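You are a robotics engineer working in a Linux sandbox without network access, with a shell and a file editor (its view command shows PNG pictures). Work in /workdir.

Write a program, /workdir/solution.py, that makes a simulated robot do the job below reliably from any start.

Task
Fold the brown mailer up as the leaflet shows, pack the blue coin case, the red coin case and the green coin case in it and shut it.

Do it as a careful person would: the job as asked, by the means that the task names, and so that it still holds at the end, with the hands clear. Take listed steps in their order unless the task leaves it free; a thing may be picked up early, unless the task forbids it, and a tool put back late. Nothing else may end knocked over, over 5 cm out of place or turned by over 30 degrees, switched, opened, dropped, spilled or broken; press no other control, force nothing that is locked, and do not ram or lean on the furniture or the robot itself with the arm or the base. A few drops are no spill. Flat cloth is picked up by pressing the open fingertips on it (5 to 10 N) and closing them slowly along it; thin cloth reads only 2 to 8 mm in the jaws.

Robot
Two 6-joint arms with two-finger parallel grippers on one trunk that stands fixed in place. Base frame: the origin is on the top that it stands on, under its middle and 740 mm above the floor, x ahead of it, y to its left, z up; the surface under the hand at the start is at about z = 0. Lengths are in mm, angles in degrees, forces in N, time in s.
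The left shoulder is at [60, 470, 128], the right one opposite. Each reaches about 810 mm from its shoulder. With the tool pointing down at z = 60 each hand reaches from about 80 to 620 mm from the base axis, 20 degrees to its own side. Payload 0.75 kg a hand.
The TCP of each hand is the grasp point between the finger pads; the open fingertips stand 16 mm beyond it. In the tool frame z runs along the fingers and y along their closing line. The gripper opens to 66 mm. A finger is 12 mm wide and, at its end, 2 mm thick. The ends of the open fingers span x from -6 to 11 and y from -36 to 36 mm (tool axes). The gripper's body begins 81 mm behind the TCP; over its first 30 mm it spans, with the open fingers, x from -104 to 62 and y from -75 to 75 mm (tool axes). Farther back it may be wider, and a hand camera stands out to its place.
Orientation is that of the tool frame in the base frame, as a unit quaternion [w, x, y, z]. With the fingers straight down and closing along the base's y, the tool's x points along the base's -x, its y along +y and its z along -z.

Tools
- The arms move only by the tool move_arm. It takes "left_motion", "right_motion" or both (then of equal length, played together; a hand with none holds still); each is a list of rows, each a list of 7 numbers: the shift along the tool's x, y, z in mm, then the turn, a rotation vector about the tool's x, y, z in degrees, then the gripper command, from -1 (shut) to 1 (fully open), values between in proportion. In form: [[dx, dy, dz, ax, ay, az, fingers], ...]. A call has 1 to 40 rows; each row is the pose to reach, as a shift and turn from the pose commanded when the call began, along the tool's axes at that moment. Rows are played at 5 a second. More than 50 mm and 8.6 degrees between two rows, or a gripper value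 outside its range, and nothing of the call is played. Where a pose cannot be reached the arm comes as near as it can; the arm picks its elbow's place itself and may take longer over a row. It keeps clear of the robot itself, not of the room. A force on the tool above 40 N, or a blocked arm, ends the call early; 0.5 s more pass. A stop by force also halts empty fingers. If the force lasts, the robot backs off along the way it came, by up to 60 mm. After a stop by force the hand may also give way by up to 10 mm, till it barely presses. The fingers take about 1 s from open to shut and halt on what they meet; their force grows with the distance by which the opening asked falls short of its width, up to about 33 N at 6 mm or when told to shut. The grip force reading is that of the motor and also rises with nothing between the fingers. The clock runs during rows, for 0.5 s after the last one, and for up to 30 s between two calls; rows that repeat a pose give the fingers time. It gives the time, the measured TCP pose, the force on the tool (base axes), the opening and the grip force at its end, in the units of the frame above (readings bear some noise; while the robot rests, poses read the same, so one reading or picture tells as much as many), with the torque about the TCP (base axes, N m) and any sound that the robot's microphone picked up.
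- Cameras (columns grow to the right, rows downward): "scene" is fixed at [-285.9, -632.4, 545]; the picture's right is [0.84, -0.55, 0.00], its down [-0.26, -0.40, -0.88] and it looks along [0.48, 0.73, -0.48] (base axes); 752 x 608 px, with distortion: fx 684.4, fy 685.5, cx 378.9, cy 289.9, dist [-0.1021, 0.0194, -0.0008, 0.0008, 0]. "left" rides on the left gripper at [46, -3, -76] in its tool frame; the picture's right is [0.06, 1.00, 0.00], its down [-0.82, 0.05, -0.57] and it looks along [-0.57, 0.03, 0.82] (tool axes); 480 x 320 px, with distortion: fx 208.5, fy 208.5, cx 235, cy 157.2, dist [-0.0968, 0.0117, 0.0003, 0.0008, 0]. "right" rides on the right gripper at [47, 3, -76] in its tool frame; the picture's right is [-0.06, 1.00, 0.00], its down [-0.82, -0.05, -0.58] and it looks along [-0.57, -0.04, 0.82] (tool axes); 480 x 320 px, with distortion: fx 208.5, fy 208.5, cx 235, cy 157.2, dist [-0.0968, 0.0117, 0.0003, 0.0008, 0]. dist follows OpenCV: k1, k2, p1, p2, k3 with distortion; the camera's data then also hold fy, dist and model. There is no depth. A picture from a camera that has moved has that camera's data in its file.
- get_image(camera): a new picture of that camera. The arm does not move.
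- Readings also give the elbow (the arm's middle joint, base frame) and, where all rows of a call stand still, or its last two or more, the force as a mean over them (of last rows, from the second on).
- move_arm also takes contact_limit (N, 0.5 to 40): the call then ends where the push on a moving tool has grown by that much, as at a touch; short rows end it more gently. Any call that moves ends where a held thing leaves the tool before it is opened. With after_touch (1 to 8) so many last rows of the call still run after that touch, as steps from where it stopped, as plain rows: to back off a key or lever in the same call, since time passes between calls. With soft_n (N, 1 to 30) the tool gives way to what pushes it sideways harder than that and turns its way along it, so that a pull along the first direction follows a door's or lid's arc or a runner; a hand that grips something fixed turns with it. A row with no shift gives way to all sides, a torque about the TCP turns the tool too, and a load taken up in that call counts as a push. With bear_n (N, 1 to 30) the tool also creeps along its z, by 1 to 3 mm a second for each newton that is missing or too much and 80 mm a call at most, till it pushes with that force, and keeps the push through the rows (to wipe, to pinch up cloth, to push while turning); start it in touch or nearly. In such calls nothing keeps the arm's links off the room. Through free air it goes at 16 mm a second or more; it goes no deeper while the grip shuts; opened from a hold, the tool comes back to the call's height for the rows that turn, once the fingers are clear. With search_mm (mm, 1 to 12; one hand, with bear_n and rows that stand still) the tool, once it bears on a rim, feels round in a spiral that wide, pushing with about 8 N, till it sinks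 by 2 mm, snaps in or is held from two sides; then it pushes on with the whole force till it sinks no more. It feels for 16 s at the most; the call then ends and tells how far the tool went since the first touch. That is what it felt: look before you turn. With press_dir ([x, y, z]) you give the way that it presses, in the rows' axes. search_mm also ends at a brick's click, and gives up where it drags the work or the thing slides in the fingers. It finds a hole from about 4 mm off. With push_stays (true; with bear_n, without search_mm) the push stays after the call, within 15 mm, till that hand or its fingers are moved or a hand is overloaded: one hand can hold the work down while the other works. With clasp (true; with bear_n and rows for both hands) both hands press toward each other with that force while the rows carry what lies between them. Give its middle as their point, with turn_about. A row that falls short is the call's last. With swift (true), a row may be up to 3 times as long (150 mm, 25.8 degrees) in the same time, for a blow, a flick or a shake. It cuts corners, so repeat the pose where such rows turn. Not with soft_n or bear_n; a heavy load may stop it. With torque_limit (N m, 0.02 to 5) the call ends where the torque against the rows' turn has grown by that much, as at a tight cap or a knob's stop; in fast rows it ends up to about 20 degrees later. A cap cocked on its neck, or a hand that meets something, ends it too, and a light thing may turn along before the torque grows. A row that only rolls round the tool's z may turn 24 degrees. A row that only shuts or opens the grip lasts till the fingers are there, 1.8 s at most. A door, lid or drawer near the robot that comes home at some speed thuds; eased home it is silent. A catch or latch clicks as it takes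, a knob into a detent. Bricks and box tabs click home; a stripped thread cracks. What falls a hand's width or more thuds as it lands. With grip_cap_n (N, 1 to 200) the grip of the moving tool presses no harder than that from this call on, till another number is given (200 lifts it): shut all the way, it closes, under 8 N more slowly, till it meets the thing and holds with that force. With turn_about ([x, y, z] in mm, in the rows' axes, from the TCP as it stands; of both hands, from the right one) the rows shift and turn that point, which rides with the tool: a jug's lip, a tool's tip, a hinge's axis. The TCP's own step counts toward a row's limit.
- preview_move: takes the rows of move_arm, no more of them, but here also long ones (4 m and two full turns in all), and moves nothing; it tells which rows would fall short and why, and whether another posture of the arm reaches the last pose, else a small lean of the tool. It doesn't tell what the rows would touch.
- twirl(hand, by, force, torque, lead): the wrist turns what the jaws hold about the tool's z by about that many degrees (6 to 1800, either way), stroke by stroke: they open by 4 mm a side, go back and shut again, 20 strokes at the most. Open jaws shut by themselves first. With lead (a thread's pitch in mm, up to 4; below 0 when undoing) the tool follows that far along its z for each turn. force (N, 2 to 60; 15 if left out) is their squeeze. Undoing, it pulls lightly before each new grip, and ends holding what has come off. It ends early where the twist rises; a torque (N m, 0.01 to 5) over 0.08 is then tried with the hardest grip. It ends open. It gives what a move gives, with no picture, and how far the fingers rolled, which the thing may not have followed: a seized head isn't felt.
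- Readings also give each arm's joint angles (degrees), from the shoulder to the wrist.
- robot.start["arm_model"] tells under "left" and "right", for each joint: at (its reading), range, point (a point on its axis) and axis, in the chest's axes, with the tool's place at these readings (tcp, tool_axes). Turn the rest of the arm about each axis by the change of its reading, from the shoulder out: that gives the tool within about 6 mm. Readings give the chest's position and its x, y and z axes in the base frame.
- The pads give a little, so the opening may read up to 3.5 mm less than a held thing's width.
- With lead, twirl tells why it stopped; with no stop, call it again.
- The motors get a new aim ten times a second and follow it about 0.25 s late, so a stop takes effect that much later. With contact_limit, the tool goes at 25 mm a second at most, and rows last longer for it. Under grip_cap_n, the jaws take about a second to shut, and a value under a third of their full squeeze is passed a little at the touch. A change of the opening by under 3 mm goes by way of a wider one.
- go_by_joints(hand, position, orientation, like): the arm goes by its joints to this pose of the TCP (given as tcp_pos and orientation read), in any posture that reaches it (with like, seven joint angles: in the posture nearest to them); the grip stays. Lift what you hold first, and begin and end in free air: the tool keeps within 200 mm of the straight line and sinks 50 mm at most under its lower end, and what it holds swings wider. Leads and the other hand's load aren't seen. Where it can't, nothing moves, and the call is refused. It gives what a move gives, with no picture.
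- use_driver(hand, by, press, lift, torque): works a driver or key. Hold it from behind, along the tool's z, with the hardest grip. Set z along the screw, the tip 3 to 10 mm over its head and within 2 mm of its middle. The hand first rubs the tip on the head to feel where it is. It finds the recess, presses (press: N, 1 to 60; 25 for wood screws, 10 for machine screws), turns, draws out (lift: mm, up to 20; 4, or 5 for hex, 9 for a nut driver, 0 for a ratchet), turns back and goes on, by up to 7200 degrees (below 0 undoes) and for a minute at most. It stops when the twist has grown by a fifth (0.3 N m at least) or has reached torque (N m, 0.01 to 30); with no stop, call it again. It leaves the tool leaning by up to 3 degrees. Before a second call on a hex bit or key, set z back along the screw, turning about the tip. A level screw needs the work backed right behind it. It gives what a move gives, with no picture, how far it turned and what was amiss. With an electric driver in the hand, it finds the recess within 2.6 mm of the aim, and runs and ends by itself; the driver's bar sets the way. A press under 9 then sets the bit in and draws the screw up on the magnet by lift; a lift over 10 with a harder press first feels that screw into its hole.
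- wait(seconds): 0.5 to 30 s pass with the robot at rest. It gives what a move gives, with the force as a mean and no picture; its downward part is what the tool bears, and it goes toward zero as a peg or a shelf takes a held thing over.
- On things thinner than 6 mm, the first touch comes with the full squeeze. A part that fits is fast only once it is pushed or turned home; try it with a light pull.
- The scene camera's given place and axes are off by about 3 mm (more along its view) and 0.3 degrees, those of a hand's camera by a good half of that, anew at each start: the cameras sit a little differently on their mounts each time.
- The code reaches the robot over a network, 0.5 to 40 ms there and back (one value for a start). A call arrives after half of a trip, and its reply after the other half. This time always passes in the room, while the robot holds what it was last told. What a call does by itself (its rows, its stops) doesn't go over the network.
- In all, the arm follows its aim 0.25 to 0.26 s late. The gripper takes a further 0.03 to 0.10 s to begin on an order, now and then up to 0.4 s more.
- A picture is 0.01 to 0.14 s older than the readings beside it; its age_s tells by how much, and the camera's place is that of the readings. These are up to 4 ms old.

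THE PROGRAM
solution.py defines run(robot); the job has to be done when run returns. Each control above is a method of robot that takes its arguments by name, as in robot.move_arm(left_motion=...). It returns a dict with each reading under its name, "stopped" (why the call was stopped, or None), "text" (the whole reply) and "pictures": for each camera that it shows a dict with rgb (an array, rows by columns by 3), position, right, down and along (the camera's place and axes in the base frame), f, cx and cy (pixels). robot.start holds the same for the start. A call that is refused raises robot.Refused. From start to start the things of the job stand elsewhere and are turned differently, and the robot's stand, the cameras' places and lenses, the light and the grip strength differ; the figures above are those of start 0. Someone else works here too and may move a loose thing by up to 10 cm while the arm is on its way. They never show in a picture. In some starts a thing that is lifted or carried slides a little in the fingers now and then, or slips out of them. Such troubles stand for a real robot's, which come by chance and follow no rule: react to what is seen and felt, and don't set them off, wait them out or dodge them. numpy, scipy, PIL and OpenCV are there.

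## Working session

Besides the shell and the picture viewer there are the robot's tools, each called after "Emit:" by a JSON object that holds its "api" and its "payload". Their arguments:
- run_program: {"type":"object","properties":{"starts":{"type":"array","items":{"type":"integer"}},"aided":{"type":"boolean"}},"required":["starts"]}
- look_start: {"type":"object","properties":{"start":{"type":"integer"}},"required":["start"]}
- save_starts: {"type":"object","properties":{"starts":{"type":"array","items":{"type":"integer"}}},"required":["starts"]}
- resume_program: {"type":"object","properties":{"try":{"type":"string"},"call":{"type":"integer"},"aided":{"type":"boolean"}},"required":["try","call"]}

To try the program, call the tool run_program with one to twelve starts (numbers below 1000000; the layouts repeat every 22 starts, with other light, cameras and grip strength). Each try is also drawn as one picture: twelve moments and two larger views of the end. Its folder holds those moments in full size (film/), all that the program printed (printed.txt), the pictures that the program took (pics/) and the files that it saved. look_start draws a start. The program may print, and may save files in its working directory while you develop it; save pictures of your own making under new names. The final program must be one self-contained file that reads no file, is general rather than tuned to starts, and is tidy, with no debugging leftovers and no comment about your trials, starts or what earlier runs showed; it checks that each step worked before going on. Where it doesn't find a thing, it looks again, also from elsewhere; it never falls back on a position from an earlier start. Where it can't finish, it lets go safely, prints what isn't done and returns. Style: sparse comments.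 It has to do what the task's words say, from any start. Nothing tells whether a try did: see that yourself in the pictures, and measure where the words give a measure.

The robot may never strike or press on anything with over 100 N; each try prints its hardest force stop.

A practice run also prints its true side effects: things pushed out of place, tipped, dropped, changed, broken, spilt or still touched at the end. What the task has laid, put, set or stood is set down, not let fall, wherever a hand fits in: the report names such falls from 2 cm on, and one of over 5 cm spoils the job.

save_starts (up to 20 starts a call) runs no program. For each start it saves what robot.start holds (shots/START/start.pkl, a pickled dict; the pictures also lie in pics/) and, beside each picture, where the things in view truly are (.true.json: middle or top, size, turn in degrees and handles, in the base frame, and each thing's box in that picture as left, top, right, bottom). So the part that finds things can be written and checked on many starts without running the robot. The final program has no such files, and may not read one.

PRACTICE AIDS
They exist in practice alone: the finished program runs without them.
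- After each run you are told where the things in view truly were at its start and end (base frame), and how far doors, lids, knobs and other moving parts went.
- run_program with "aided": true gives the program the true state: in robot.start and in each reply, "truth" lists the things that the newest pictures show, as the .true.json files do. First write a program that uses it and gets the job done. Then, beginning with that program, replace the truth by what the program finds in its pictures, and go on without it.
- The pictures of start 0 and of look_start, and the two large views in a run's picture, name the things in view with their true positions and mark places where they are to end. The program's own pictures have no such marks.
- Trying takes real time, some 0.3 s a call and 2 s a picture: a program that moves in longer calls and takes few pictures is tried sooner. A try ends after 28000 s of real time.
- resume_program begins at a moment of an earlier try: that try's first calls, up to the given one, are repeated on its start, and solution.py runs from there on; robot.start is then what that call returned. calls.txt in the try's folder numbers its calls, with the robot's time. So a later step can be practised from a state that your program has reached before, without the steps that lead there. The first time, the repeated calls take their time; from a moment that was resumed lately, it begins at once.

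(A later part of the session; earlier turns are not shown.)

```bash
cd /workdir && sed -n 278,620p src/job.py
```

```text
            nearest = red[np.argmin(red[:, 0])]
            x, y, _ = red[np.linalg.norm(red - nearest, axis=1) < 22].mean(0)
            press = reaching(L, spot(x, y, 2, 90, -3, -10, 0))
            self.hold(L, press, raised(press, 50), force=8)
            L.follow([reaching(L, L.moved(dx=limit + 42 - x))], step=12)
            self.let_go(L)
            L.travel(L.moved(dz=60))

    def lay_out(self):
        """Slides the blank till its front wall juts over the table's edge. Gives where along it a finger can get under."""
        L = self.left
        def hook(): return 27 * np.sign(self.place[2] - 8)
        def off(): return np.array([self.table_edge - 26 - self.at(-112, hook(), 0, 0)[0], 205 + max(self.place[2], 0) - self.place[1]])
        def press(z, gap): return self.at(20, np.clip(225 - self.place[1], -45, 10), z, 0, -8, 8, gap)
        L.travel(self.at(130, 0, 150, 70, -15, 0, 66), press(110, 66))
        self.look(L, moved=6)
        if (np.abs(off()) < [6, 10]).all(): return hook()
        self.hold(L, press(CARD, 0), force=10)
        for _ in range(6):
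            move, start = off(), L.pose[:2]
            if (np.abs(move) < [5, 10]).all():
                self.let_go(L)
                return hook()
            way = unit(move)
            force = [0, 0, 10 * way @ unit(start - SHOULDER['left'][:2]) - 17]  # Sliding away from the shoulder adds to the push.
            L.follow([loaded(L.aim, force), loaded(L.moved(*move * 1.15 + 3 * way), force)], step=16)
            self.tracker.x[:2] += L.pose[:2] - start
            self.look(L, moved=3 + .08 * np.linalg.norm(move))
        raise Stuck('the blank did not slide to the edge of the table')

    # Front and back wall

    @staticmethod
    def edge_poses(pose):
        """pose makes a hand's pose from the way out of a crease, the height, the outward lean and the opening.
        Gives the way out, and the pose that puts the outer finger's tip at a distance and angle from the crease."""
        out = pose(201, 0, 0, 0)[:3] - pose(200, 0, 0, 0)[:3]
        def arc(r, angle, lean, gap):
            c, s = cs(angle)
            return by_finger(pose(r * c + 1.2 * s, 1.5 + r * s - 1.2 * c, lean, gap), out)
        return out, arc

    def front_wall(self):
        L, R = self.left, self.right
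        if not self.begin(65, {'front': 83}): return
        hook, start = self.lay_out(), max(16, self.angles['front'] - 10)
        def pose(a, z, lean, gap): return self.at(-55.5 - a, hook, z, 90, -lean, 0, gap)
        out, arc = self.edge_poses(pose)
        def below(inward): return by_finger(pose(56.5 - inward, -14, 50, 50), out)
        def behind(angle): return arc(43.5, angle, *knots(angle, [(16, 42, 50), (30, 36, 50), (70, 30, 34), (90, 30, 26)]))
        flat = self.angles['front'] < 20
        L.travel(*[] if flat else [L.moved(dz=70)], self.at(-40, -10, 60 if flat else 90, 45, -20, 0, 50), raised(below(-16), 45) if flat else backed(behind(start), 50))
        base = self.at(22, -32, CARD, -170 - self.place[2], *(rz(-self.place[2])[:2, :2] @ [25, -33]))
        self.hold(R, base, backed(base, 150), backed(base, 45))
        self.look(R, L, moved=3)
        if flat: L.follow([below(-16), below(12), arc(43.5, 0, 50, 50), behind(start)], step=9)
        self.note('begun', L)  # dev
        L.follow([behind(a) for a in span(start, 148, 6)], step=7)
        self.rest(6)
        self.note('front held', L)  # dev
        L.follow([behind(a) for a in span(148, 81, 8)], step=10)
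        L.travel(self.at(-70, -10, 85, 90, -15, 0, 34))
        self.expect(3, {('front ear', 1): -3, ('front ear', -1): -3})
        self.check(L, R)
        self.let_go(R)
        R.travel(backed(R.aim, 50), spot(215, 20, 90, -150, 10, -32, 0))

    def to_back_station(self):
        L, front = self.left, self.angles['front']
        def grip(): return self.at(self.on('front', [-84, 0, 1.5], {})[0] + 2, 45, 30, 90, 0, 0, 34)
        L.travel(raised(grip(), 42))
        self.look(L)
        L.follow([grip()], step=14)
        self.pinch(L, L.aim, .7, 5)
        self.expect(2, {'front': 89})
        self.carry(L, 'back wall', 0, 22)
        self.look(L)
        self.expect(3, {'front': front})

    def crease_back(self):
        """Rocks the base up about the back crease, which leaves the lid standing off the table."""
        L, R = self.left, self.right
        hold = (-160, 8, -41)
        self.hold(R, self.at(84, -58, CARD, *hold), self.at(90, -95, 45, *hold))
        hand, crease = L.aim.copy(), self.at(55.5, 0, 0, 0)[:3]
        def tilted(a): return np.r_[crease + rot(self.way(0, 1), a) @ (hand[:3] - crease), hand[3], hand[4:6] + self.way(.6 * a, 0)[:2], hand[6:]]
        L.follow([tilted(a) for a in span(0, 30, 4)], step=12)
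        self.note('top', R)  # dev
        L.follow([tilted(a) for a in span(30, 8, 4)], step=14)
        self.let_go(R)
        R.travel(self.at(40, -165, 60, *hold))
        L.follow([tilted(a) for a in span(8, 0, 4)], step=14)
        self.expect(3, {'back': 7})

    def let_front_go(self):
        L = self.left
        L.follow([opened(L.aim, 25)])
        L.travel(raised(L.aim, 55))

    def hold_flap(self):
        """Holds the blank down by its right flap, which springs up from the table."""
        R, hold = self.right, (-180, 8, -36)
        if R.bearing: return
        pose = self.at(-5, -150, CARD, *hold)
        R.travel(self.at(10, -160, 55, *hold), raised(pose, 22))
        R.follow([pose], step=6)
        R.bear(CARD, 20)

    def back_wall(self):
        L, R = self.left, self.right
        if not self.begin(60, {'back': 80}): return
        self.to_back_station()
        if self.angles['back'] < 12: self.crease_back()
        self.let_front_go()
        def pose(a, z, lean, gap): return self.at(55.5 + a, np.interp(a, [-150, 100], [0, -35]), z, 90, lean, np.interp(a, [-100, 200], [18, -6]), gap)
        _, arc = self.edge_poses(pose)
        def behind(a, r=None):
            reach, lean, gap = knots(a, [(30, 200, 38, 50), (70, 200, 30, 34), (90, 200, 25, 26), (150, 203, -10, 26)])
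            return arc(r or reach, a, lean, gap)
        def rise(): return self.angles['back'] + .7 * self.angles['lid']
        up = max(0, rise() - 12)
        L.travel(*[self.at(0, 20, 250, 90, 0, 0, 30)] * bool(up), self.at(110, 20, 135 + 2.5 * up, 90, 0, 0, 30), arc(230, 20 + up, 25, 50))
        self.hold_flap()
        self.look(L, R, moved=3)
        if rise() < 4: raise Stuck('the lid did not rise off the table')
        L.follow([behind(12 + up, 230), behind(4 + up, 228), behind(4 + up, 203), behind(12 + up)], step=9)
        self.note('under', L)  # dev
        L.follow([behind(a) for a in span(12 + up, 45 + up, 5)], step=14)
        self.note('lid rising', L)  # dev
        L.follow([behind(a) for a in span(45 + up, 153, 5)], step=18)
        self.rest(6)
        L.follow([behind(a) for a in span(153, 82, 5)], step=25)
        L.travel(L.moved(dz=40))
        self.expect(3, {'lid': 9, 'tuck': 1.5, ('back ear', 1): -2, ('back ear', -1): -2})
        self.check(L, R)

    def press_back(self):
        """Overbends the back crease from behind the lid, so that the wall stands upright."""
        L, R = self.left, self.right
        self.back_wall()
        self.begin(79, {'back': 87})
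        if self.astray('back wall') and not R.bearing:
            self.to_back_station()
            self.let_front_go()
            L.travel(self.at(-30, 20, 250, 90, 0, 0, 0))
        self.hold_flap()
        def behind(angle, off=1, force=0.):
            c, s = cs(angle)
            x = self.at(*self.on('lid', [145, -15, -off], {'back': angle}), 90, max(136 - angle, -8), 0, 0)
            return loaded(x, force * self.way(-s, 0, c))
        L.travel(self.at(130, -15, 235, 90, 25, 0, 0), behind(self.angles['back'], 45))
        self.look(L, R)
        now = self.angles['back']
        L.follow([behind(now)] + [behind(a, force=2.5) for a in span(now + 10, 153, 6)], step=12)
        self.rest(6)
        self.note('back held', R)  # dev
        L.follow([behind(a) for a in span(153, 80, 6)], step=14)
        L.travel(behind(80, 45), self.at(130, -15, 235, 90, 25, 0, 0))
        self.expect(3, {'front': 80, ('back ear', 1): -10, ('back ear', -1): -10})
        self.check(L, R)
        self.let_go(R)
        R.travel(self.at(10, -190, 60, -180, 8, -36), self.at(10, -190, 100, -180, 8, -36), spot(280, -20, 110, -150, 10, -32, 0))
        L.travel(self.at(100, 30, 250, 90, 10, 0, 34))

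    # Ears and side walls

    def hold_front(self):
        L, R = self.left, self.right
        if L.bearing: return
        R.swing(self.at(60, 230, 110, 60, -5, 48, 0, -1, place=self.station('right back ear')))
        L.travel(self.at(-10, 50, 250, 90, 0, 0, 34), self.at(-70, 60, 170, 90, -10, 10, 34))
        L.swing(self.at(-62, 60, 130, -90, -6, 25, 50))
        self.look(L, moved=3)
        def pose(u): return self.at(u, 54, 30, -90, -1.5, 29, 50)
        L.travel(raised(pose(-62.5), 50))
        L.follow([pose(-62.5)], step=14)
        self.pinch(L, pose(-56.5), .7, 5)
        self.expect(2, {'front': 87})

    def hold_for_right_side(self):
        L, R = self.left, self.right
        if L.bearing and not self.astray('right wall', 20): return
        self.hold_front()
        R.travel(self.at(0, 175, 80, 40, -15, 35, 30, -1, place=self.station('right back ear')))
        self.carry(L, 'right wall')
        self.look(R)

    def hold_for_left_side(self):
        L, R = self.left, self.right
        if R.bearing: return
        self.let_wall_go(L)
        L.travel(self.at(-40, 130, 110, -45, -15, 30, 34), self.at(-10, 190, 100, 0, -10, 35, 0))
        self.take_side(R)
        self.carry(R, 'left wall')

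    def ear(self, arm, name, side, cams):
        back = name == 'back ear'
        leans = np.c_[(0, 90, 162), cams, [(-8, 53), (-25, 35), (-36, 9)] if back else [(-9, 38), (-16, 37), (6, 31)]]
        def pose(angle, r=38, off=5):
            tip = self.on((name, 1), [78 if back else -84, 89.8 + r, -off], {(name, 1): angle})
            return self.at(*tip, *knots(angle, leans), 0, side)
        start = max(self.angles[name, side] - 15, min(self.angles[name, side], -8))
        arm.travel(*[] if back else [self.at(-20, 165, 85, .7 * cams[0], -15, 30, 0, side)], pose(start, 85, 13))
        self.look(arm)
        arm.follow([pose(start, 38, 13)] + [pose(a) for a in span(start + 8, 162, 10)], step=11)
        self.rest(3)
        self.note(name + ' held', arm)  # dev
        if back and side < 0: self.expect(7, {'back': self.angles['back'] - 10})
        arm.follow([pose(a) for a in span(162, 75, 10)], step=12)
        arm.travel(pose(60, 85), *[] if back else [self.at(-10, 200, 75, .8 * cams[0], -4, 45, 60, side)])
        self.check(arm)

    def right_back_ear(self):
        if not self.begin(65, {('back ear', -1): 88}): return
        self.hold_front()
        self.carry(self.left, 'right back ear')
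        self.ear(self.right, 'back ear', -1, (60, 28, 2))

    def straighten_back(self):
        """Folding the first ear leans the back wall out; this stands it up again by that ear."""
        R = self.right
        self.begin(79, {'back': 84})
        self.hold_for_right_side()
        def pose(angle, gap):
            return self.at(*self.on(('back ear', 1), [55.5 + 26, 89.8 + 33, 1.5], {'back': angle, ('back ear', 1): 88}), 0, 17 - .55 * angle, 3, gap, -1)
        now = max(self.angles['back'], 65)
        if now > 85: return
        R.travel(reaching(R, backed(pose(now, 36), 45)))
        R.follow([pose(now, 36)], step=12)
        self.pinch(R, R.aim, .7, 5)
        R.follow([loaded(pose(a, 0), [0, 0, -4]) for a in span(now, 91, 4)], step=5, turn=4)
        self.note('ear down', R)  # dev
        R.follow([pose(89, 30), pose(89, 30)])
        R.travel(backed(R.aim, 55))
        self.check(R)

    def right_front_ear(self):
        if not self.begin(65, {('front ear', -1): 88}): return
        self.hold_for_right_side()
        self.ear(self.right, 'front ear', -1, (55, 65, 75))

    def left_back_ear(self):
        if not self.begin(65, {('back ear', 1): 88}): return
        self.hold_for_left_side()
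        self.left.travel(self.at(40, 205, 80, 4, -8, 48, 0))
        self.ear(self.left, 'back ear', 1, (4, 4, 5))

    def left_front_ear(self):
        if not self.begin(65, {('front ear', 1): 88}): return
        self.hold_for_left_side()
        self.ear(self.left, 'front ear', 1, (5, 0, -5))

    def roll_wall(self, arm, holder, u, lean, skew):
        """Raises a side flap and rolls it over the ears."""
        side = SIDE[arm.hand]
        outer, top, inner = ((name, side) for name in ('outer', 'top', 'inner'))
        now = [self.angles[name] for name in (outer, top, inner)]
        flat, begun = sum(now) < 25, min(sum(now), 145)
        stages = [(0, 0, 0, 0) if flat else (begun, *now), *[(90, 90, 0, 0)] * int(begun < 80), (160, 90, 55, 15), (200, 90, 80, 30), (270, 90, 90, 90)]
        def pose(turn, lv, gap, finger=1, r=38, force=0., off=0):
            angles = dict(zip([('outer', 1), ('top', 1), ('inner', 1)], knots(turn, stages)))
            cam, lu = np.interp(turn, [0, 90], [skew, .4 * skew]), np.interp(turn, [0, 90, 168, 200, 260], [-4, lean, lean - 8, lean - 8, lean])
            x = self.at(*self.on(('inner', 1), [u, 158.2 + r, -off], angles), cam * (lv > 0), lu, lv, gap, side)
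            c, s = cs(turn)
            return loaded(by_finger(x, finger * self.way(0, side)), force * self.way(0, -side * s * (finger > 0), c))
        def behind(turn, **where):
            lv, gap, force = knots(turn, [(4, 45, 60, 0), (45, 36, 50, 1), (90, 30, 30, 1.5), (110, 30, 30, 2.5), (168, 32, 28, 3)])
            return pose(turn, lv, gap, force=force, **where)
        def astride(turn):
            v = (pose(turn, 0, 0)[:3] - self.at(0, 0, 0, 0)[:3]) @ self.way(0, side)
            return pose(turn, 0, np.interp(turn, [187, 215, 245], [114, 102, 97]) - v, -1, force=3)
        def raise_flap():
            arm.travel(raised(pose(0, 45, 60, r=70), 45))
            self.look(arm)
            down, pivot, roll = holder.aim.copy(), self.at(0, -93, 0, 0, side=side)[:3], 5.5 * side
            holder.follow([spot(*pivot + rot(self.way(1, 0), roll) @ (down[:3] - pivot) + [0, 0, 3], down[3], *down[4:6] + self.way(0, -roll)[:2], 0)], step=10, turn=2)
            arm.follow([raised(pose(0, 45, 60, r=70), 8)], step=12)
            arm.follow([raised(pose(0, 45, 60), 8)], step=10)
            holder.follow([down], step=10, turn=2)
            self.expect(3, {outer: 7, top: 4, inner: 3})
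            self.look(arm, moved=2)
            arm.follow([behind(t) for t in span(6, 90, 6)], step=12)
            self.expect(3, {outer: 83, top: 7, inner: 6})
            self.look(arm, holder, guesses=([], [(ANGLE[outer], 5, 6)]))
            if self.angles[outer] < 60: raise Stuck('the flap did not come up')
            self.note('flap up')  # dev
        if now[1] + now[2] > 30:
            # A flap that has sprung back half rolled is pushed by the inner finger, while the outer one backs the wall.
            arm.travel(raised(pose(begun, 30, 52, -1, off=25), 50))
            arm.follow([pose(begun, 30, 52, -1, off=25)] + [pose(t, 30, 52, -1, 34, 2) for t in span(begun, 195, 10)], step=8)
            self.note('rolled', arm)  # dev
            arm.follow([astride(215), astride(225)], step=7, turn=4)
        else:
            if flat:
                raise_flap()
            else:
                arm.travel(behind(begun, r=95, off=10))
                arm.follow([behind(begun, off=10)])
            arm.follow([behind(t) for t in span(90 if flat else begun, 168, 10)], step=8)
            self.note('rolled', arm)  # dev
            arm.follow([pose(168, 28, 0, force=3), pose(168, 0, 0, force=3), astride(170), astride(170)], step=8)
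            self.note('astride', arm)  # dev
            arm.follow([astride(t) for t in span(170, 225, 8)], step=7)
        self.note('half down', arm)  # dev
        if np.linalg.norm(arm.miss) > 14: raise Stuck('the inner wall does not go down')

    def side_wall(self, arm, holder, u, lean, skew):
        """Rolls a side wall, then squeezes it and rocks the hand, which lifts the tabs over the floor and sinks them in their slots."""
        side = SIDE[arm.hand]
        def pose(v, z, lv, gap, down=0):
            return loaded(by_finger(self.at(u, v, z, 0, lean, lv, gap, side), self.way(0, -side)), [0, 0, -down])
        def shut(lv, down): return opened(pose(84.9, 24, lv, 10 + .6 * max(-lv, 0), down), 0)
        above, astride = self.at(u - 12, 89.9, 80, 0, lean, 0, 34, side), self.at(u, 89.9, 26, 0, lean, 0, 34, side)
        if self.begin(80, {('outer', side): 90, ('top', side): 80, ('inner', side): 100}):
            self.clicks_due = self.rig.clicks + 2
            self.roll_wall(arm, holder, u, lean, skew)
            arm.follow([pose(66, 28, -6, 38), pose(75, 24.5, -9, 29), pose(84.9, 24, -9, 15.5, 3)], step=5)
        else:
            arm.travel(above)
            arm.follow([pose(84.9, 32, 0, 20)])
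            self.pinch(arm, pose(84.9, 32, 0, 10), 5, 13)
        arm.follow([shut(-9, 6)] * 3)
        self.note('squeezed', arm)  # dev
        for more in 2, 4, 6, 8:
            if self.rig.clicks >= self.clicks_due: break
            arm.follow([shut(3, 4)], turn=3)
            arm.follow([shut(-12 - min(more, 6 - 2 * side), 8 + more)], turn=3)
        self.note('rocked', arm)  # dev
        if self.rig.clicks < self.clicks_due: raise Stuck('the tabs did not click in')
        arm.follow([loaded(opened(arm.aim, 24), [0, 0, 0])] * 2)
        arm.follow([astride])
        arm.travel(above)
        self.expect(2, {('back ear', side): 90, ('front ear', side): 90})
        self.check(arm)

    def right_wall(self):
        self.hold_for_right_side()
        self.side_wall(self.right, self.left, -10, -12, 44)

    def left_wall(self):
        self.hold_for_left_side()
        self.side_wall(self.left, self.right, -12, -10, 0)
        self.left.travel(self.at(-10, 130, 130, 0, -8, 0, 34), PARK['left'])
```

```bash
cd /workdir && cat src/eye.py src/dev.py t17.py
```

```text
NAMES = list(PANELS)
BOX, PLACE, LEVEL, SCENE = np.arange(6), np.array([0, 1, 5]), np.array([2, 3, 4]), np.arange(6, 12)
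ZERO, PLAY, MOUNT = ({hand: np.arange(6) + 12 + 18 * i + 6 * k for i, hand in enumerate(HANDS)} for k in range(3))
ANGLE = {name: 48 + i for i, name in enumerate(NAMES[1:])}
SIZE = 48 + len(ANGLE)

def lineage(name): return [] if name == 'base' else [name] + lineage(PANELS[name][0])

def edge_points():
    """Points along the blank's cuts and creases: panel, place, direction, outward normal, and whether it is a crease."""
    creases = [(n, np.array(at), np.array(way)) for n, (_, at, way, _) in PANELS.items() if n != 'base']
    def inside(name, p): return cv2.pointPolygonTest(np.array(PANELS[name][3], np.float32), (float(p[0]), float(p[1])), False) > 0
    rows = []
    for i, (name, (parent, *_, outline)) in enumerate(PANELS.items()):
        for loop in [outline] + SLOTS * (name == 'base'):
            loop = np.array(loop, float)
            for a, b in zip(loop, np.roll(loop, -1, 0)):
                length = np.linalg.norm(b - a)
                if length < 7: continue
                t = (b - a) / length
                out = np.array([t[1], -t[0]])
                hole = len(loop) == 4 and np.ptp(loop[:, 1]) < 5
                out = -out if (cv2.pointPolygonTest(np.float32(loop), tuple(map(float, (a + b) / 2 + out)), False) > 0) != hole else out
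                for s in np.arange(2.5, length - 2, 2.5):
                    p = a + t * s
                    across = [n for n in NAMES if inside(n, p + .4 * out) and not hole]
                    if across in ([], [parent]): rows.append((i, *p, *t, *out, bool(across)))
    rows = np.array(rows, float)
    flat = lambda xy, z=0.: np.c_[xy, np.full(len(xy), z)]
    return rows[:, 0].astype(int), flat(rows[:, 1:3], CARD / 2), flat(rows[:, 3:5]), flat(rows[:, 5:7]), rows[:, 7] > 0

EDGES = edge_points()
MOVES = np.array([[n in lineage(name) for n in ANGLE] for name in NAMES])
SHEET = np.full((880, 880), -1, np.int16)
for i, name in enumerate(NAMES):
    cv2.fillPoly(SHEET, [np.int32(np.round((np.array(PANELS[name][3]) + [140, 220]) * 2))], i)

def visible_edges(angles, eye):
    """The edges that an eye at this place in the box's frame can see: panel, place, direction, and whether it is a mere line."""
    panel, point, along, out, crease = EDGES
    F = fold(angles)
    A, t = (np.array([F[n][k] for n in NAMES]) for k in (0, 1))
    turn = lambda v: np.einsum('nij,nj->ni', A[panel], v)
    point, along, out, up = turn(point) + t[panel], turn(along), turn(out), A[panel][:, :, 2]
    parent = np.array([NAMES.index(PANELS[n][0] or n) for n in NAMES])[panel]
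    up2 = np.where(crease[:, None], A[parent][:, :, 2], up)
    facing = lambda v: (v * (eye - point)).sum(1) / np.linalg.norm(eye - point, axis=1)
    middle = (up + up2) / np.linalg.norm(up + up2, axis=1, keepdims=True)
    half = (middle * up).sum(1)
    parts = []
    for s in (1, -1):
        a, b = facing(s * up) > 0, facing(np.where(crease[:, None], s * up2, out)) > 0
        show = np.where(crease & ((s > 0) | (half > .97)), a & b, a | b)
        spot = point + s * middle * CARD / 2 / (np.maximum(half, .5) if s > 0 else np.ones_like(half))[:, None]
        parts.append([v[show] for v in (panel, parent * crease + panel * ~crease, spot, along, crease & (half > .97))])
    panel, other, point, along, line = map(np.concatenate, zip(*parts))
    clear = point[:, 2] > -12
    for i in range(len(NAMES)):
        e, q = (eye - t[i]) @ A[i], (point - t[i]) @ A[i]
        for z in (.2, CARD - .2):
            with np.errstate(all='ignore'):
                k = (z - q[:, 2]) / (e[2] - q[:, 2])
            k = np.where((k > 0) & (k < 1), k, 0)
            cell = np.clip(np.round((q[:, :2] + k[:, None] * (e - q)[:, :2] + [140, 220]) * 2), 0, 879).astype(int)
            clear &= ~((k > 0) & (SHEET[cell[:, 1], cell[:, 0]] == i) & (panel != i) & (other != i))
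    return panel[clear], point[clear], along[clear], line[clear]

class Shot:
    """A picture, with the readings that belong to it and the mask of what the robot hides."""
    def __init__(self, name, picture, reading):
        self.name, self.cam = name, Cam(picture)
        rgb = cv2.GaussianBlur(self.cam.rgb.astype(np.float32), (0, 0), .8)
        r, g, b = np.moveaxis(np.log(rgb + 12), 2, 0)
        self.tone = np.dstack([(r + g + b) / 3, 1.6 * (r - b), 2.5 * (g - (r + b) / 2)])
        dark = (rgb.max(2) < 48) | ((r - b < .2) & (np.abs(r - g) < .12) & (rgb.max(2) < 130))
        block, fingers = np.ones((7, 7) if name in HANDS else (5, 5)), np.zeros(dark.shape, np.uint8)
        if name in HANDS:
            p, R = np.array(reading[name + '_tcp_pos']), q2R(reading[name + '_orientation'])
            self.q = read_joints(reading, name)
            self.mount = R.T @ (self.cam.p - p), R.T @ self.cam.C
            for s in (1, -1):
                uv = self.cam.project((FINGER + [0, reading[name + '_finger_gap'] / 2, 0]) * [1, s, 1], *self.mount)
                cv2.fillPoly(fingers, [np.int32(np.r_[uv, [[240 + 900 * s, uv[-1, 1] + 20], [240 + 900 * s, 900], [2 * uv[0, 0] - uv[1, 0], 900]]])], 1)
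        self.unhidden, self.free = (cv2.erode(1 - hidden, block, borderValue=0).astype(np.float32)
                                    for hidden in (fingers, fingers | cv2.morphologyEx(dark.astype(np.uint8), cv2.MORPH_OPEN, block)))

    def peaks(self, uv, along, line, width, reach):
        """For each point, where up to five likely edges cross its normal, and how clear they are."""
        normal = along[:, ::-1] * [1, -1]
        off = np.arange(-reach - 8, reach + 8.1, .5 if reach < 12 else 1)
        step = off[1] - off[0]
        grid = uv[:, None, None] + normal[:, None, None] * off[:, None, None] + along[:, None, None] * np.arange(-6, 7, 2)[:, None]
        gx, gy = np.moveaxis(grid.reshape(len(uv), -1, 2).astype(np.float32), 2, 0)
        strip = cv2.remap(self.tone, gx, gy, cv2.INTER_LINEAR, borderMode=cv2.BORDER_REPLICATE).reshape(*grid.shape[:3], 3).mean(2)
        free = cv2.remap(self.free, gx, gy, cv2.INTER_NEAREST).reshape(grid.shape[:3]).min(2)
        step_edge = np.linalg.norm(gaussian_filter1d(strip, .8 / step, 1, order=1), axis=2) / step
        valley = [gaussian_filter1d(strip[..., 0], s / step, 1, order=2) * (s / step) ** 2 for s in (1.6, 3.2)]
        strength = np.where(line[:, None], np.where((width > 1.5)[:, None], valley[1], valley[0]) / .007, step_edge / .016)
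        a, b, c = strength[:, :-2], strength[:, 1:-1], strength[:, 2:]
        worth = np.where((b > a) & (b >= c) & (b > 0) & (np.abs(off[1:-1]) <= reach), b * b / (b * b + 1) + .15 * np.tanh(b / 6), 0) * free[:, 1:-1]
        top = np.argsort(-worth, 1)[:, :5]
        pick = lambda v: np.take_along_axis(v, top, 1)
        return off[1:-1][top] + step * pick((a - c) / np.minimum(2 * (a - 2 * b + c), -1e-6)), pick(worth)

    def edginess(self, level):
        """For twelve directions, how clear an edge runs through each pixel."""
        slopes = [cv2.Sobel(self.tone, -1, *d) / 8 for d in ((1, 0), (0, 1))]
        for c, s in cs(np.arange(0, 180, 15)).T:
            stroke = cv2.line(np.zeros((13, 13), np.float32), *[(int(round(6 + k * c)), int(round(6 + k * s))) for k in (-6, 6)], 1)
            power = (cv2.filter2D(slopes[1] * c - slopes[0] * s, -1, stroke / stroke.sum()) ** 2).sum(2)
            yield power / (power + level ** 2)

def scan(cam, maps, point, along, middle, yaw, steps, turns):
    """Scores an outline on a picture's edge maps at a grid of places. Gives score, x, y and yaw, the best first."""
    maps = np.pad(maps, ((0, 0), (1, 1), (1, 1)))
    shifts = np.array([(middle[0] + a, middle[1] + b, 0) for a in steps for b in steps])
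    found = []
    for turn in yaw + turns:
        X = shifts[:, None] + point @ rz(turn).T
        uv = cam.project(X)
        d = cam.project(X + along @ rz(turn).T) - uv
        cell = np.clip(np.round(uv + 1), 0, [cam.w + 1, cam.h + 1]).astype(int)
        score = maps[np.round(np.arctan2(d[..., 1], d[..., 0]) * 12 / np.pi).astype(int) % 12, cell[..., 1], cell[..., 0]].mean(1)
        found += [(score[i], *shifts[i, :2], turn) for i in np.argsort(-score)[:12]]
    return np.array(sorted(found, reverse=True))

def twists(axes, points):
    return np.c_[np.cross(points, axes), axes] * np.pi / 180

def free_twists(axes, point):
    return np.r_[np.c_[axes, np.zeros((3, 3))], twists(axes, point)]

class Tracker:
    """A Kalman filter over the box's pose, its creases' angles, and the errors of the arms and cameras."""
    def __init__(self):
        self.x, self.P = np.zeros(SIZE), np.zeros((SIZE, SIZE))
        self.rng = np.random.default_rng(0)
        self.doubt(SCENE, [3, 3, 4, .3, .3, .3])
        for hand in HANDS:
            self.doubt(ZERO[hand], ZERO_SPREAD)
            self.doubt(PLAY[hand], PLAY_SPREAD)
            self.doubt(MOUNT[hand], [1.2, 1.2, 1.8, .2, .2, .2])

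    def doubt(self, index, spread): self.P[index, index] += np.square(spread)

    def expect(self, index, value, spread):
        self.x[index], self.P[index], self.P[:, index] = value, 0, 0
        self.doubt(index, spread)

    def spread(self, index): return np.sqrt(self.P[index, index])

    @staticmethod
    def box(x): return x[:3], vec2R([x[3], x[4], 0]) @ rz(x[5])

    @staticmethod
    def angles(x): return {name: x[i] for name, i in ANGLE.items()}

    def camera(self, shot, x):
        """The camera's pose, and how each part of the state moves it."""
        moves = np.zeros((SIZE, 6))
        if shot.name in HANDS:
            hand, index = shot.name, MOUNT[shot.name]
            points, axes, p, R = chain(hand, shot.q + x[ZERO[hand]] + x[PLAY[hand]])
            moves[ZERO[hand]] = moves[PLAY[hand]] = twists(axes, points)
            p, C = p + R @ shot.mount[0], R @ shot.mount[1]
        else:
            index, p, C = SCENE, shot.cam.p, shot.cam.C
        moves[index] = free_twists(C.T, p)
        return p + C @ x[index[:3]], C @ vec2R(x[index[3:]]), moves

    def edges(self, shot, x):
        """Evenly spread points of the box's outline in a picture, and how the state shifts them across it."""
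        p, C, moves = self.camera(shot, x)
        origin, B = self.box(x)
        panel, point, along, line = visible_edges(self.angles(x), (p - origin) @ B)
        point, along = point @ B.T + origin, along @ B.T
        uv = shot.cam.project(point, p, C)
        along = shot.cam.project(point + along, p, C) - uv
        size = np.linalg.norm(along, axis=1)
        cell = np.clip(uv, 0, [shot.cam.w - 1, shot.cam.h - 1]).astype(int)
        good = (shot.free[cell[:, 1], cell[:, 0]] > 0) & (size > .12) & (size < 9)
        good &= np.diff(np.floor(np.cumsum(2.5 * size * good) / 10), prepend=0) > 0
        panel, point, uv, line, along = panel[good], point[good], uv[good], line[good], (along / (size[:, None] + 1e-9))[good]
        normal = along[:, ::-1] * [1, -1]
        pull = np.stack([((shot.cam.project(point + e, p, C) - uv) * normal).sum(1) for e in np.eye(3) * .1], 1) * 10
        moves = -moves
        moves[BOX] = free_twists(np.eye(3), origin)
        F = fold(self.angles(x))
        for name, i in ANGLE.items():
            parent, at, way, _ = PANELS[name]
            A, t = F[parent]
            moves[i] = twists((B @ A @ [way[1], -way[0], 0])[None], B @ (A @ [*at, CARD / 2] + t) + origin)
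        J = np.c_[pull, np.cross(point, pull)] @ moves.T
        J[:, 48:] *= MOVES[panel]
        return uv, along, line, np.linalg.norm(pull, axis=1), J

    def match(self, J, at, worth, noise, mean, root, tries):
        """The change of state that best lays the outline on the edges found, with each point's weight."""
        U, S, V = np.linalg.svd(J @ root, full_matrices=False)
        keep = max(3, (S > .7).sum())
        A, basis, base = U[:, :keep] * S[:keep], root @ V[:keep].T, J @ mean
        wide = np.linalg.norm(A, axis=1)
        def shares(z, sigma):
            return worth * np.exp(-.5 * ((at - (base + z @ A.T)[..., None]) / sigma[:, None]) ** 2) * (noise / sigma)[:, None] ** .5
        def score(z, sigma): return TRUST * np.log1p(shares(z, sigma).sum(2) / CLUTTER).sum(1) - .5 * (z * z).sum(1)
        if tries:
            z = self.rng.normal(size=(tries, keep)) * np.where(np.arange(keep) < 7, 1.15, .3) * self.rng.uniform(.3, 1, (tries, 1)) ** .5
            z = z[np.argsort(-score(z, np.hypot(noise, .22 * wide)))[:40]]
            ladder = np.hypot(noise, np.geomspace(.3, .02, 12)[:, None] * wide)
        else:
            z = (V[:keep] @ np.linalg.lstsq(root, -mean, rcond=1e-6)[0])[None]
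            ladder = noise * np.geomspace(1.8, 1, 6)[:, None]
        for sigma in ladder:
            share = shares(z, sigma)
            share /= share.sum(2, keepdims=True) + CLUTTER
            weight = TRUST * share.sum(2) / sigma ** 2
            H = np.swapaxes(weight[..., None] * A, 1, 2) @ A + np.eye(keep)
            z = np.linalg.solve(H, ((TRUST * (share * (at - base[:, None])).sum(2) / sigma ** 2) @ A)[..., None])[..., 0]
        scores = score(z, noise)
        best = np.argmax(scores)
        return mean + basis @ z[best], share[best].sum(1), scores[best]

    def placed(self, shot):
        """The picture's camera, put where it most likely stood."""
        cam = copy.copy(shot.cam)
        cam.p, cam.C, _ = self.camera(shot, self.x)
        return cam

    def search(self, shot, guess, reach, turn):
        """The likeliest places of the box within this reach and turn of the supposed one."""
        x = self.x.copy()
        for index, value, _ in guess: x[index] = value
        cam, (origin, B) = self.placed(shot), self.box(x)
        _, point, along, _ = visible_edges(self.angles(x), (cam.p - origin) @ B)
        if len(point) < 40: return []
        point, along = (v[::max(1, len(v) // 130)] for v in (point, along))
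        middle, maps = point.mean(0) * [1, 1, 0], []
        for edge in shot.edginess(.016):
            near = cv2.dilate(edge * shot.free, cv2.getStructuringElement(cv2.MORPH_ELLIPSE, (7, 7))) * shot.free
            maps.append((near - cv2.blur(near, (45, 45)) / (cv2.blur(shot.free, (45, 45)) + 1e-3)) * shot.free)
        places = []
        for _, *place in scan(cam, maps, point - middle, along, origin + B @ middle, self.x[5], np.arange(-reach, reach + 1, 6.), np.arange(-turn, turn + 1, 3.)):
            if len(places) < 5 and all((np.abs(np.subtract(place, other)) > [13, 13, 7]).any() for other in places): places.append(place)
        return [np.r_[place[:2] - (rz(place[2]) @ middle)[:2], place[2]] for place in places]

    def fit(self, shots, start=None):
        """Fits the state to pictures. Gives a score, the state, its covariance, and how well each outline point matched."""
        x = self.x.copy() if start is None else start.copy()
        w, V = np.linalg.eigh(self.P)
        root = V[:, w > 1e-7] * np.sqrt(w[w > 1e-7])
        for tries in (1200, 500, 0, 0) if start is None else (0, 0):
            parts = []
            for shot in shots:
                uv, along, line, width, J = self.edges(shot, x)
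                if len(uv) < 3: continue
                reach = np.clip(np.percentile(2.6 * np.linalg.norm(J @ root, axis=1) + np.abs(J @ (self.x - x)), 85), 6, 40) if tries else 6
                parts.append((J, *shot.peaks(uv, along, line, width, int(reach)), np.hypot(.75, .45 * width)))
            if not parts: return -99, self.x, self.P, np.zeros(1)
            J, at, worth, noise = map(np.concatenate, zip(*parts))
            change, share, score = self.match(J, at, worth, noise, self.x - x, root, tries)
            x += change
        A = J @ root * np.sqrt(TRUST * share)[:, None] / noise[:, None]
        return score - .2 * len(share), x, root @ np.linalg.solve(A.T @ A + np.eye(A.shape[1]), root.T), share

    def best(self, shots, guesses):
        """The best of the fits that begin with each guess: a list of parts of the state, with their values and spreads.
        The first guess is the likeliest."""
        x, P, fits = self.x, self.P, []
        for guess in guesses:
            self.x, self.P = x.copy(), P.copy()
            for part in guess: self.expect(*part)
            fits.append(self.fit(shots))
        self.x, self.P = x, P
        self.fits = fits  # dev
        return max(fits, key=lambda fit: fit[0] + 3 * (fit is fits[0]))

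    def accept(self, fit, points=25):
        _, x, P, share = fit
        good = len(share) >= points and share.mean() > .45
        self.quality = len(share), share.mean()  # dev
        if good: self.x, self.P = x, P
        return good

    def locate(self, shots, reach, turn, guesses):
        """Looks for the box all over this reach and turn."""
        tries = [[*guess, (PLACE, place, [8, 8, 4])] for guess in guesses for shot in shots for place in self.search(shot, guess, reach, turn)]
        if not tries: return False
        start = self.best(shots, tries)[1]
        x, P = self.x.copy(), self.P.copy()
        self.expect(PLACE, start[PLACE], [60, 60, 30])
        for index, *_ in guesses[-1]: self.expect(index, start[index], 8)
        if self.accept(self.fit(shots, start)): return True
        self.x, self.P = x, P
        return False

import pickle, base64, traceback, inspect, time
np.set_printoptions(precision=1, suppress=True, linewidth=200)
def key_of(k):
    k = k.replace('brown mailer ', '')
    s = 1 if k.startswith('left ') else -1 if k.startswith('right ') else 0
    n = k.split(' ', 1)[1] if s else k
    n = {'outer wall': 'outer', 'inner wall': 'inner', 'wall top': 'top', 'lid wing': 'wing', 'back wall': 'back', 'front wall': 'front', 'tuck flap': 'tuck'}.get(n, n)
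    return (n, s) if s else n
def nm(k): return k if isinstance(k, str) else 'RL'[k[1] > 0] + {'back ear': 'be', 'front ear': 'fe'}.get(k[0], k[0])
class Spy:
    def __init__(self, robot):
        self._r = robot; self.start = robot.start; self.Refused = robot.Refused
        self.log = [('start', {}, robot.start)]; self.n = 0; self.t = robot.start.get('t')
        self.out = open('notes.txt', 'w'); self.marks = []; self.seen = {}; self.shown = {}; self.troubles = 0; SPY.append(self)
    def __getattr__(self, name):
        f = getattr(self._r, name)
        def g(**kw):
            r = f(**kw); self.n += 1; self.t = r.get('t') or self.t
            self.log.append((name, kw, r))
            for t in r.get('truth') or []: self.seen[t['name']] = t
            for l in r['text'].split('\n'):
                if not l.startswith(('left_', 'right_', 't:', 'chest', 'taken', 'stops so far')) and 'joints allow' not in l and l.strip() and not l.startswith('truth'): self.say('   #', self.n, l[:200])
            return r
        return g
    def say(self, *a):
        print(*a, file=self.out, flush=True)
    def save(self):
        pickle.dump(self.log, open('log.pkl', 'wb')); pickle.dump(self.marks, open('marks.pkl', 'wb'))
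def where():
    return '<'.join(f.function for f in inspect.stack()[2:] if isinstance(f.frame.f_locals.get('self'), Job) and f.function not in ('look', 'attempt', 'log', 'note', '<lambda>'))
def describe(self, tag, est):
    spy = self.robot; seen, spy.seen = spy.seen, {}
    m = seen.get('brown mailer'); B = rz(self.place[2]); line = f'[{spy.n}] {tag} {self.place.round(0)}'
    if m:
        line += f" d{self.place - [*m['centre'][:2], (m['yaw'] + 270) % 360 - 180]}" + (f" tilt {m['tilt']}" if m['tilt'] else '')
    for k, t in sorted(seen.items()):
        if 'now' in t and k.startswith('brown mailer'):
            k = key_of(k); e = self.angles[k]; new = abs(t['now'] - spy.shown.get(k, 0)) > 1.5
            if new: spy.shown[k] = t['now']
            if est and abs(e - t['now']) > 2.5: line += f" {nm(k)}={t['now']:.0f}!{e:.0f}"
            elif new: line += f" {nm(k)}={t['now']:.0f}"
        if 'case' in k and m and np.hypot(*(np.array(t['centre'][:2]) - m['centre'][:2])) < 120:
            now = np.r_[B.T @ (np.array(t['centre']) - [*m['centre'][:2], 0]), (t['yaw'] - m['yaw']) % 180 - 90, t['tilt']].round()
            if np.abs(now - spy.shown.get(k, 999)).max() > 2: line += f" {k.split()[0]}{now}"; spy.shown[k] = now
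    for a in (self.left, self.right):
        if not est and a.aim[2] < 170 or np.abs(a.miss).max() > 4: line += f" | {a.hand[0]} miss{B.T @ a.miss} F{(B.T @ a.force).round(0)} g{a.gap}"
    spy.marks.append((spy.n, tag, self.tracker.x.copy(), est))
    return line.replace('[ ', '[').replace('. ', ' ').replace('.]', ']').replace('  ', ' ').replace('  ', ' ')
def dev_log(self, found):
    T = self.tracker
    fits = getattr(T, 'fits', [])
    self.robot.say(describe(self, where(), True), f"q={T.quality[0]}/{T.quality[1]:.2f}", '' if found else 'LOST', *[f'{f[0]:.0f}' for f in fits if len(fits) > 1])
def dev_note(self, tag, *arms):
    if NOTES:
        for a in arms: self.robot.get_image(camera=a.hand)
        self.robot.say(describe(self, '  ' + tag, False))
    if tag in FAULTS: FAULTS.remove(tag); raise Stuck('injected at ' + tag)
def dev_trouble(self, e):
    self.robot.say('TROUBLE', repr(e), ' '.join(f'{f.name}:{f.lineno}' for f in traceback.extract_tb(e.__traceback__)[1:]))
    for c in ('scene', 'left', 'right'): self.robot.get_image(camera=c)
    self.robot.say(describe(self, 'trouble', False))
    self.robot.troubles += 1
    if self.robot.troubles > TROUBLES: raise SystemError('too many troubles')
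def dev_case(self, colour, place, *more):
    t = self.robot.seen.get(colour + ' coin case'); self.robot.seen = {}
    self.robot.say(f'[{self.robot.n}]   case', colour, place, t and (t['centre'], t['yaw']), *[round(m, 2) for m in more])
Job.log, Job.note, Job.log_case, Job.trouble = dev_log, dev_note, dev_case, dev_trouble
_print = print
def print(*a, **k):
    _print(*a, **k)
    if not k and SPY and str(a[0]).startswith("While"): SPY[0].say(*a)
SPY = []
def snap(job):
    d = {k: v for k, v in job.__dict__.items() if k not in ('robot', 'rig', 'left', 'right', 'tracker')}
    d['arms'] = {a.hand: {k: v for k, v in a.__dict__.items() if k != 'rig'} for a in (job.left, job.right)}
    d['last'] = {k: v for k, v in job.rig.last.items() if k not in ('pictures', 'truth')}
    d['heard'] = job.rig.clicks
    d['tracker'] = job.tracker.x, job.tracker.P
    return pickle.dumps(d)
def run(robot):
    spy = Spy(robot); job = Job(spy); table = {k.replace(' ', '_'): v for k, v in job.steps().items()}; steps = list(table)
    if SNAP:
        d = pickle.loads(base64.b64decode(SNAP[2])); spy.n = SNAP[1]; steps = steps[steps.index(SNAP[0]):]
        for h, a in d.pop('arms').items(): getattr(job, h).__dict__.update(a)
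        job.rig.last = d.pop('last'); job.rig.clicks = d.pop('heard', 0); d.pop('clicks', 0); job.tracker.x, job.tracker.P = d.pop('tracker'); job.__dict__.update(d)
    t0 = time.time()
    try:
        for s in steps:
            open(f'snap_{s}.pkl', 'wb').write(pickle.dumps((s, spy.n, base64.b64encode(snap(job)).decode())))
            spy.say('==', s, spy.n, spy.t, round(time.time() - t0))
            if s == UNTIL: break
            if not job.attempt(table[s]): spy.say('GAVE UP', s); print('GAVE UP', s); break
        else: open('snap_end.pkl', 'wb').write(pickle.dumps(('end', spy.n, base64.b64encode(snap(job)).decode()))); spy.say('== end', spy.n, spy.t)
    except Exception as e:
        spy.say('ERROR', repr(e), ' '.join(f'{f.name}:{f.lineno}' for f in traceback.extract_tb(e.__traceback__)[1:])); print('ERROR', e)
        try:
            for c in ('scene', 'left', 'right'): spy.get_image(camera=c)
            spy.say(describe(job, 'error', False))
        except Exception: pass
    spy.save()
    return job
from tv import *
import glob,base64
exec(open('src/job.py').read())
def key_of(k):
    k = k.replace('brown mailer ', ''); s = 1 if k.startswith('left ') else -1 if k.startswith('right ') else 0; n = k.split(' ', 1)[1] if s else k
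    n = {'outer wall': 'outer', 'inner wall': 'inner', 'wall top': 'top', 'lid wing': 'wing', 'back wall': 'back', 'front wall': 'front', 'tuck flap': 'tuck'}.get(n, n)
    return (n, s) if s else n
CRE={'right_wing':{('wing',-1):96},'tuck':{'tuck':54},'upright_back_wall':{'back':84},'right_wall':{('outer',-1):90,('top',-1):80,('inner',-1):100},'left_wall':{('outer',1):90,('top',1):80,('inner',1):100},'front_wall':{'front':83},
 'right_back_ear':{('back ear',-1):88},'left_back_ear':{('back ear',1):88},'right_front_ear':{('front ear',-1):88},'left_front_ear':{('front ear',1):88}}
for d in sorted(glob.glob('runs/05[4-9]*')+glob.glob('runs/06*')):
    if 'start49' in d or 'TROUBLE' not in open(d+'/notes.txt').read(): continue
    log=pickle.load(open(d+'/log.pkl','rb')); marks=pickle.load(open(d+'/marks.pkl','rb'))
    L=[l.split() for l in open(d+'/notes.txt') if l.startswith('==')]; n0=int(L[0][2]); seen=set()
    for k,(n,tag,x,est) in enumerate(marks):
        if tag!='find_box': continue
        step=[l[1] for l in L if int(l[2])<n][-1]
        if step in seen or 'freeing' in step: continue
        seen.add(step)
        S=pickle.loads(base64.b64decode(pickle.load(open(d+f'/snap_{step}.pkl','rb'))[2])); i=n-n0
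        s=Shot('left',log[i][2]['pictures']['left'],log[i-1][2]); tr=log[i][2]['truth']; b=[t for t in tr if t['name']=='brown mailer'][0]; true=np.r_[b['centre'][:2],(b['yaw']+270)%360-180]
        ta={key_of(t['name']):t['now'] for t in tr if 'now' in t and 'mailer' in t['name']}
        out=''
        for sp in 0,4:
            J=Job.__new__(Job); T=J.tracker=Tracker(); T.x=marks[k-1][2].copy(); T.P=S['tracker'][1].copy(); J.creases=CRE.get(step,{}); J.loosen(0)
            for name in 'front','back','lid','tuck':
                if T.x[ANGLE['back']]>30: T.doubt(ANGLE[name],sp)
            T.x[1]=min(T.x[1]+40,260)-40
            ok=T.locate([s],130,60,J.guesses()); a=J.angles
            out+=f" | {int(ok)} {T.x[PLACE]-true} q{T.quality[1]:.2f} "+' '.join(f"{nm[0] if isinstance(nm,str) else nm[0][:3]}{a[nm]-ta[nm]:.0f}" for nm in ['back','lid','tuck',*[c for c in J.creases if not isinstance(c,str)][:1]] if nm in ta)
        print(d[5:],n,step[:10],out)
    del log
```

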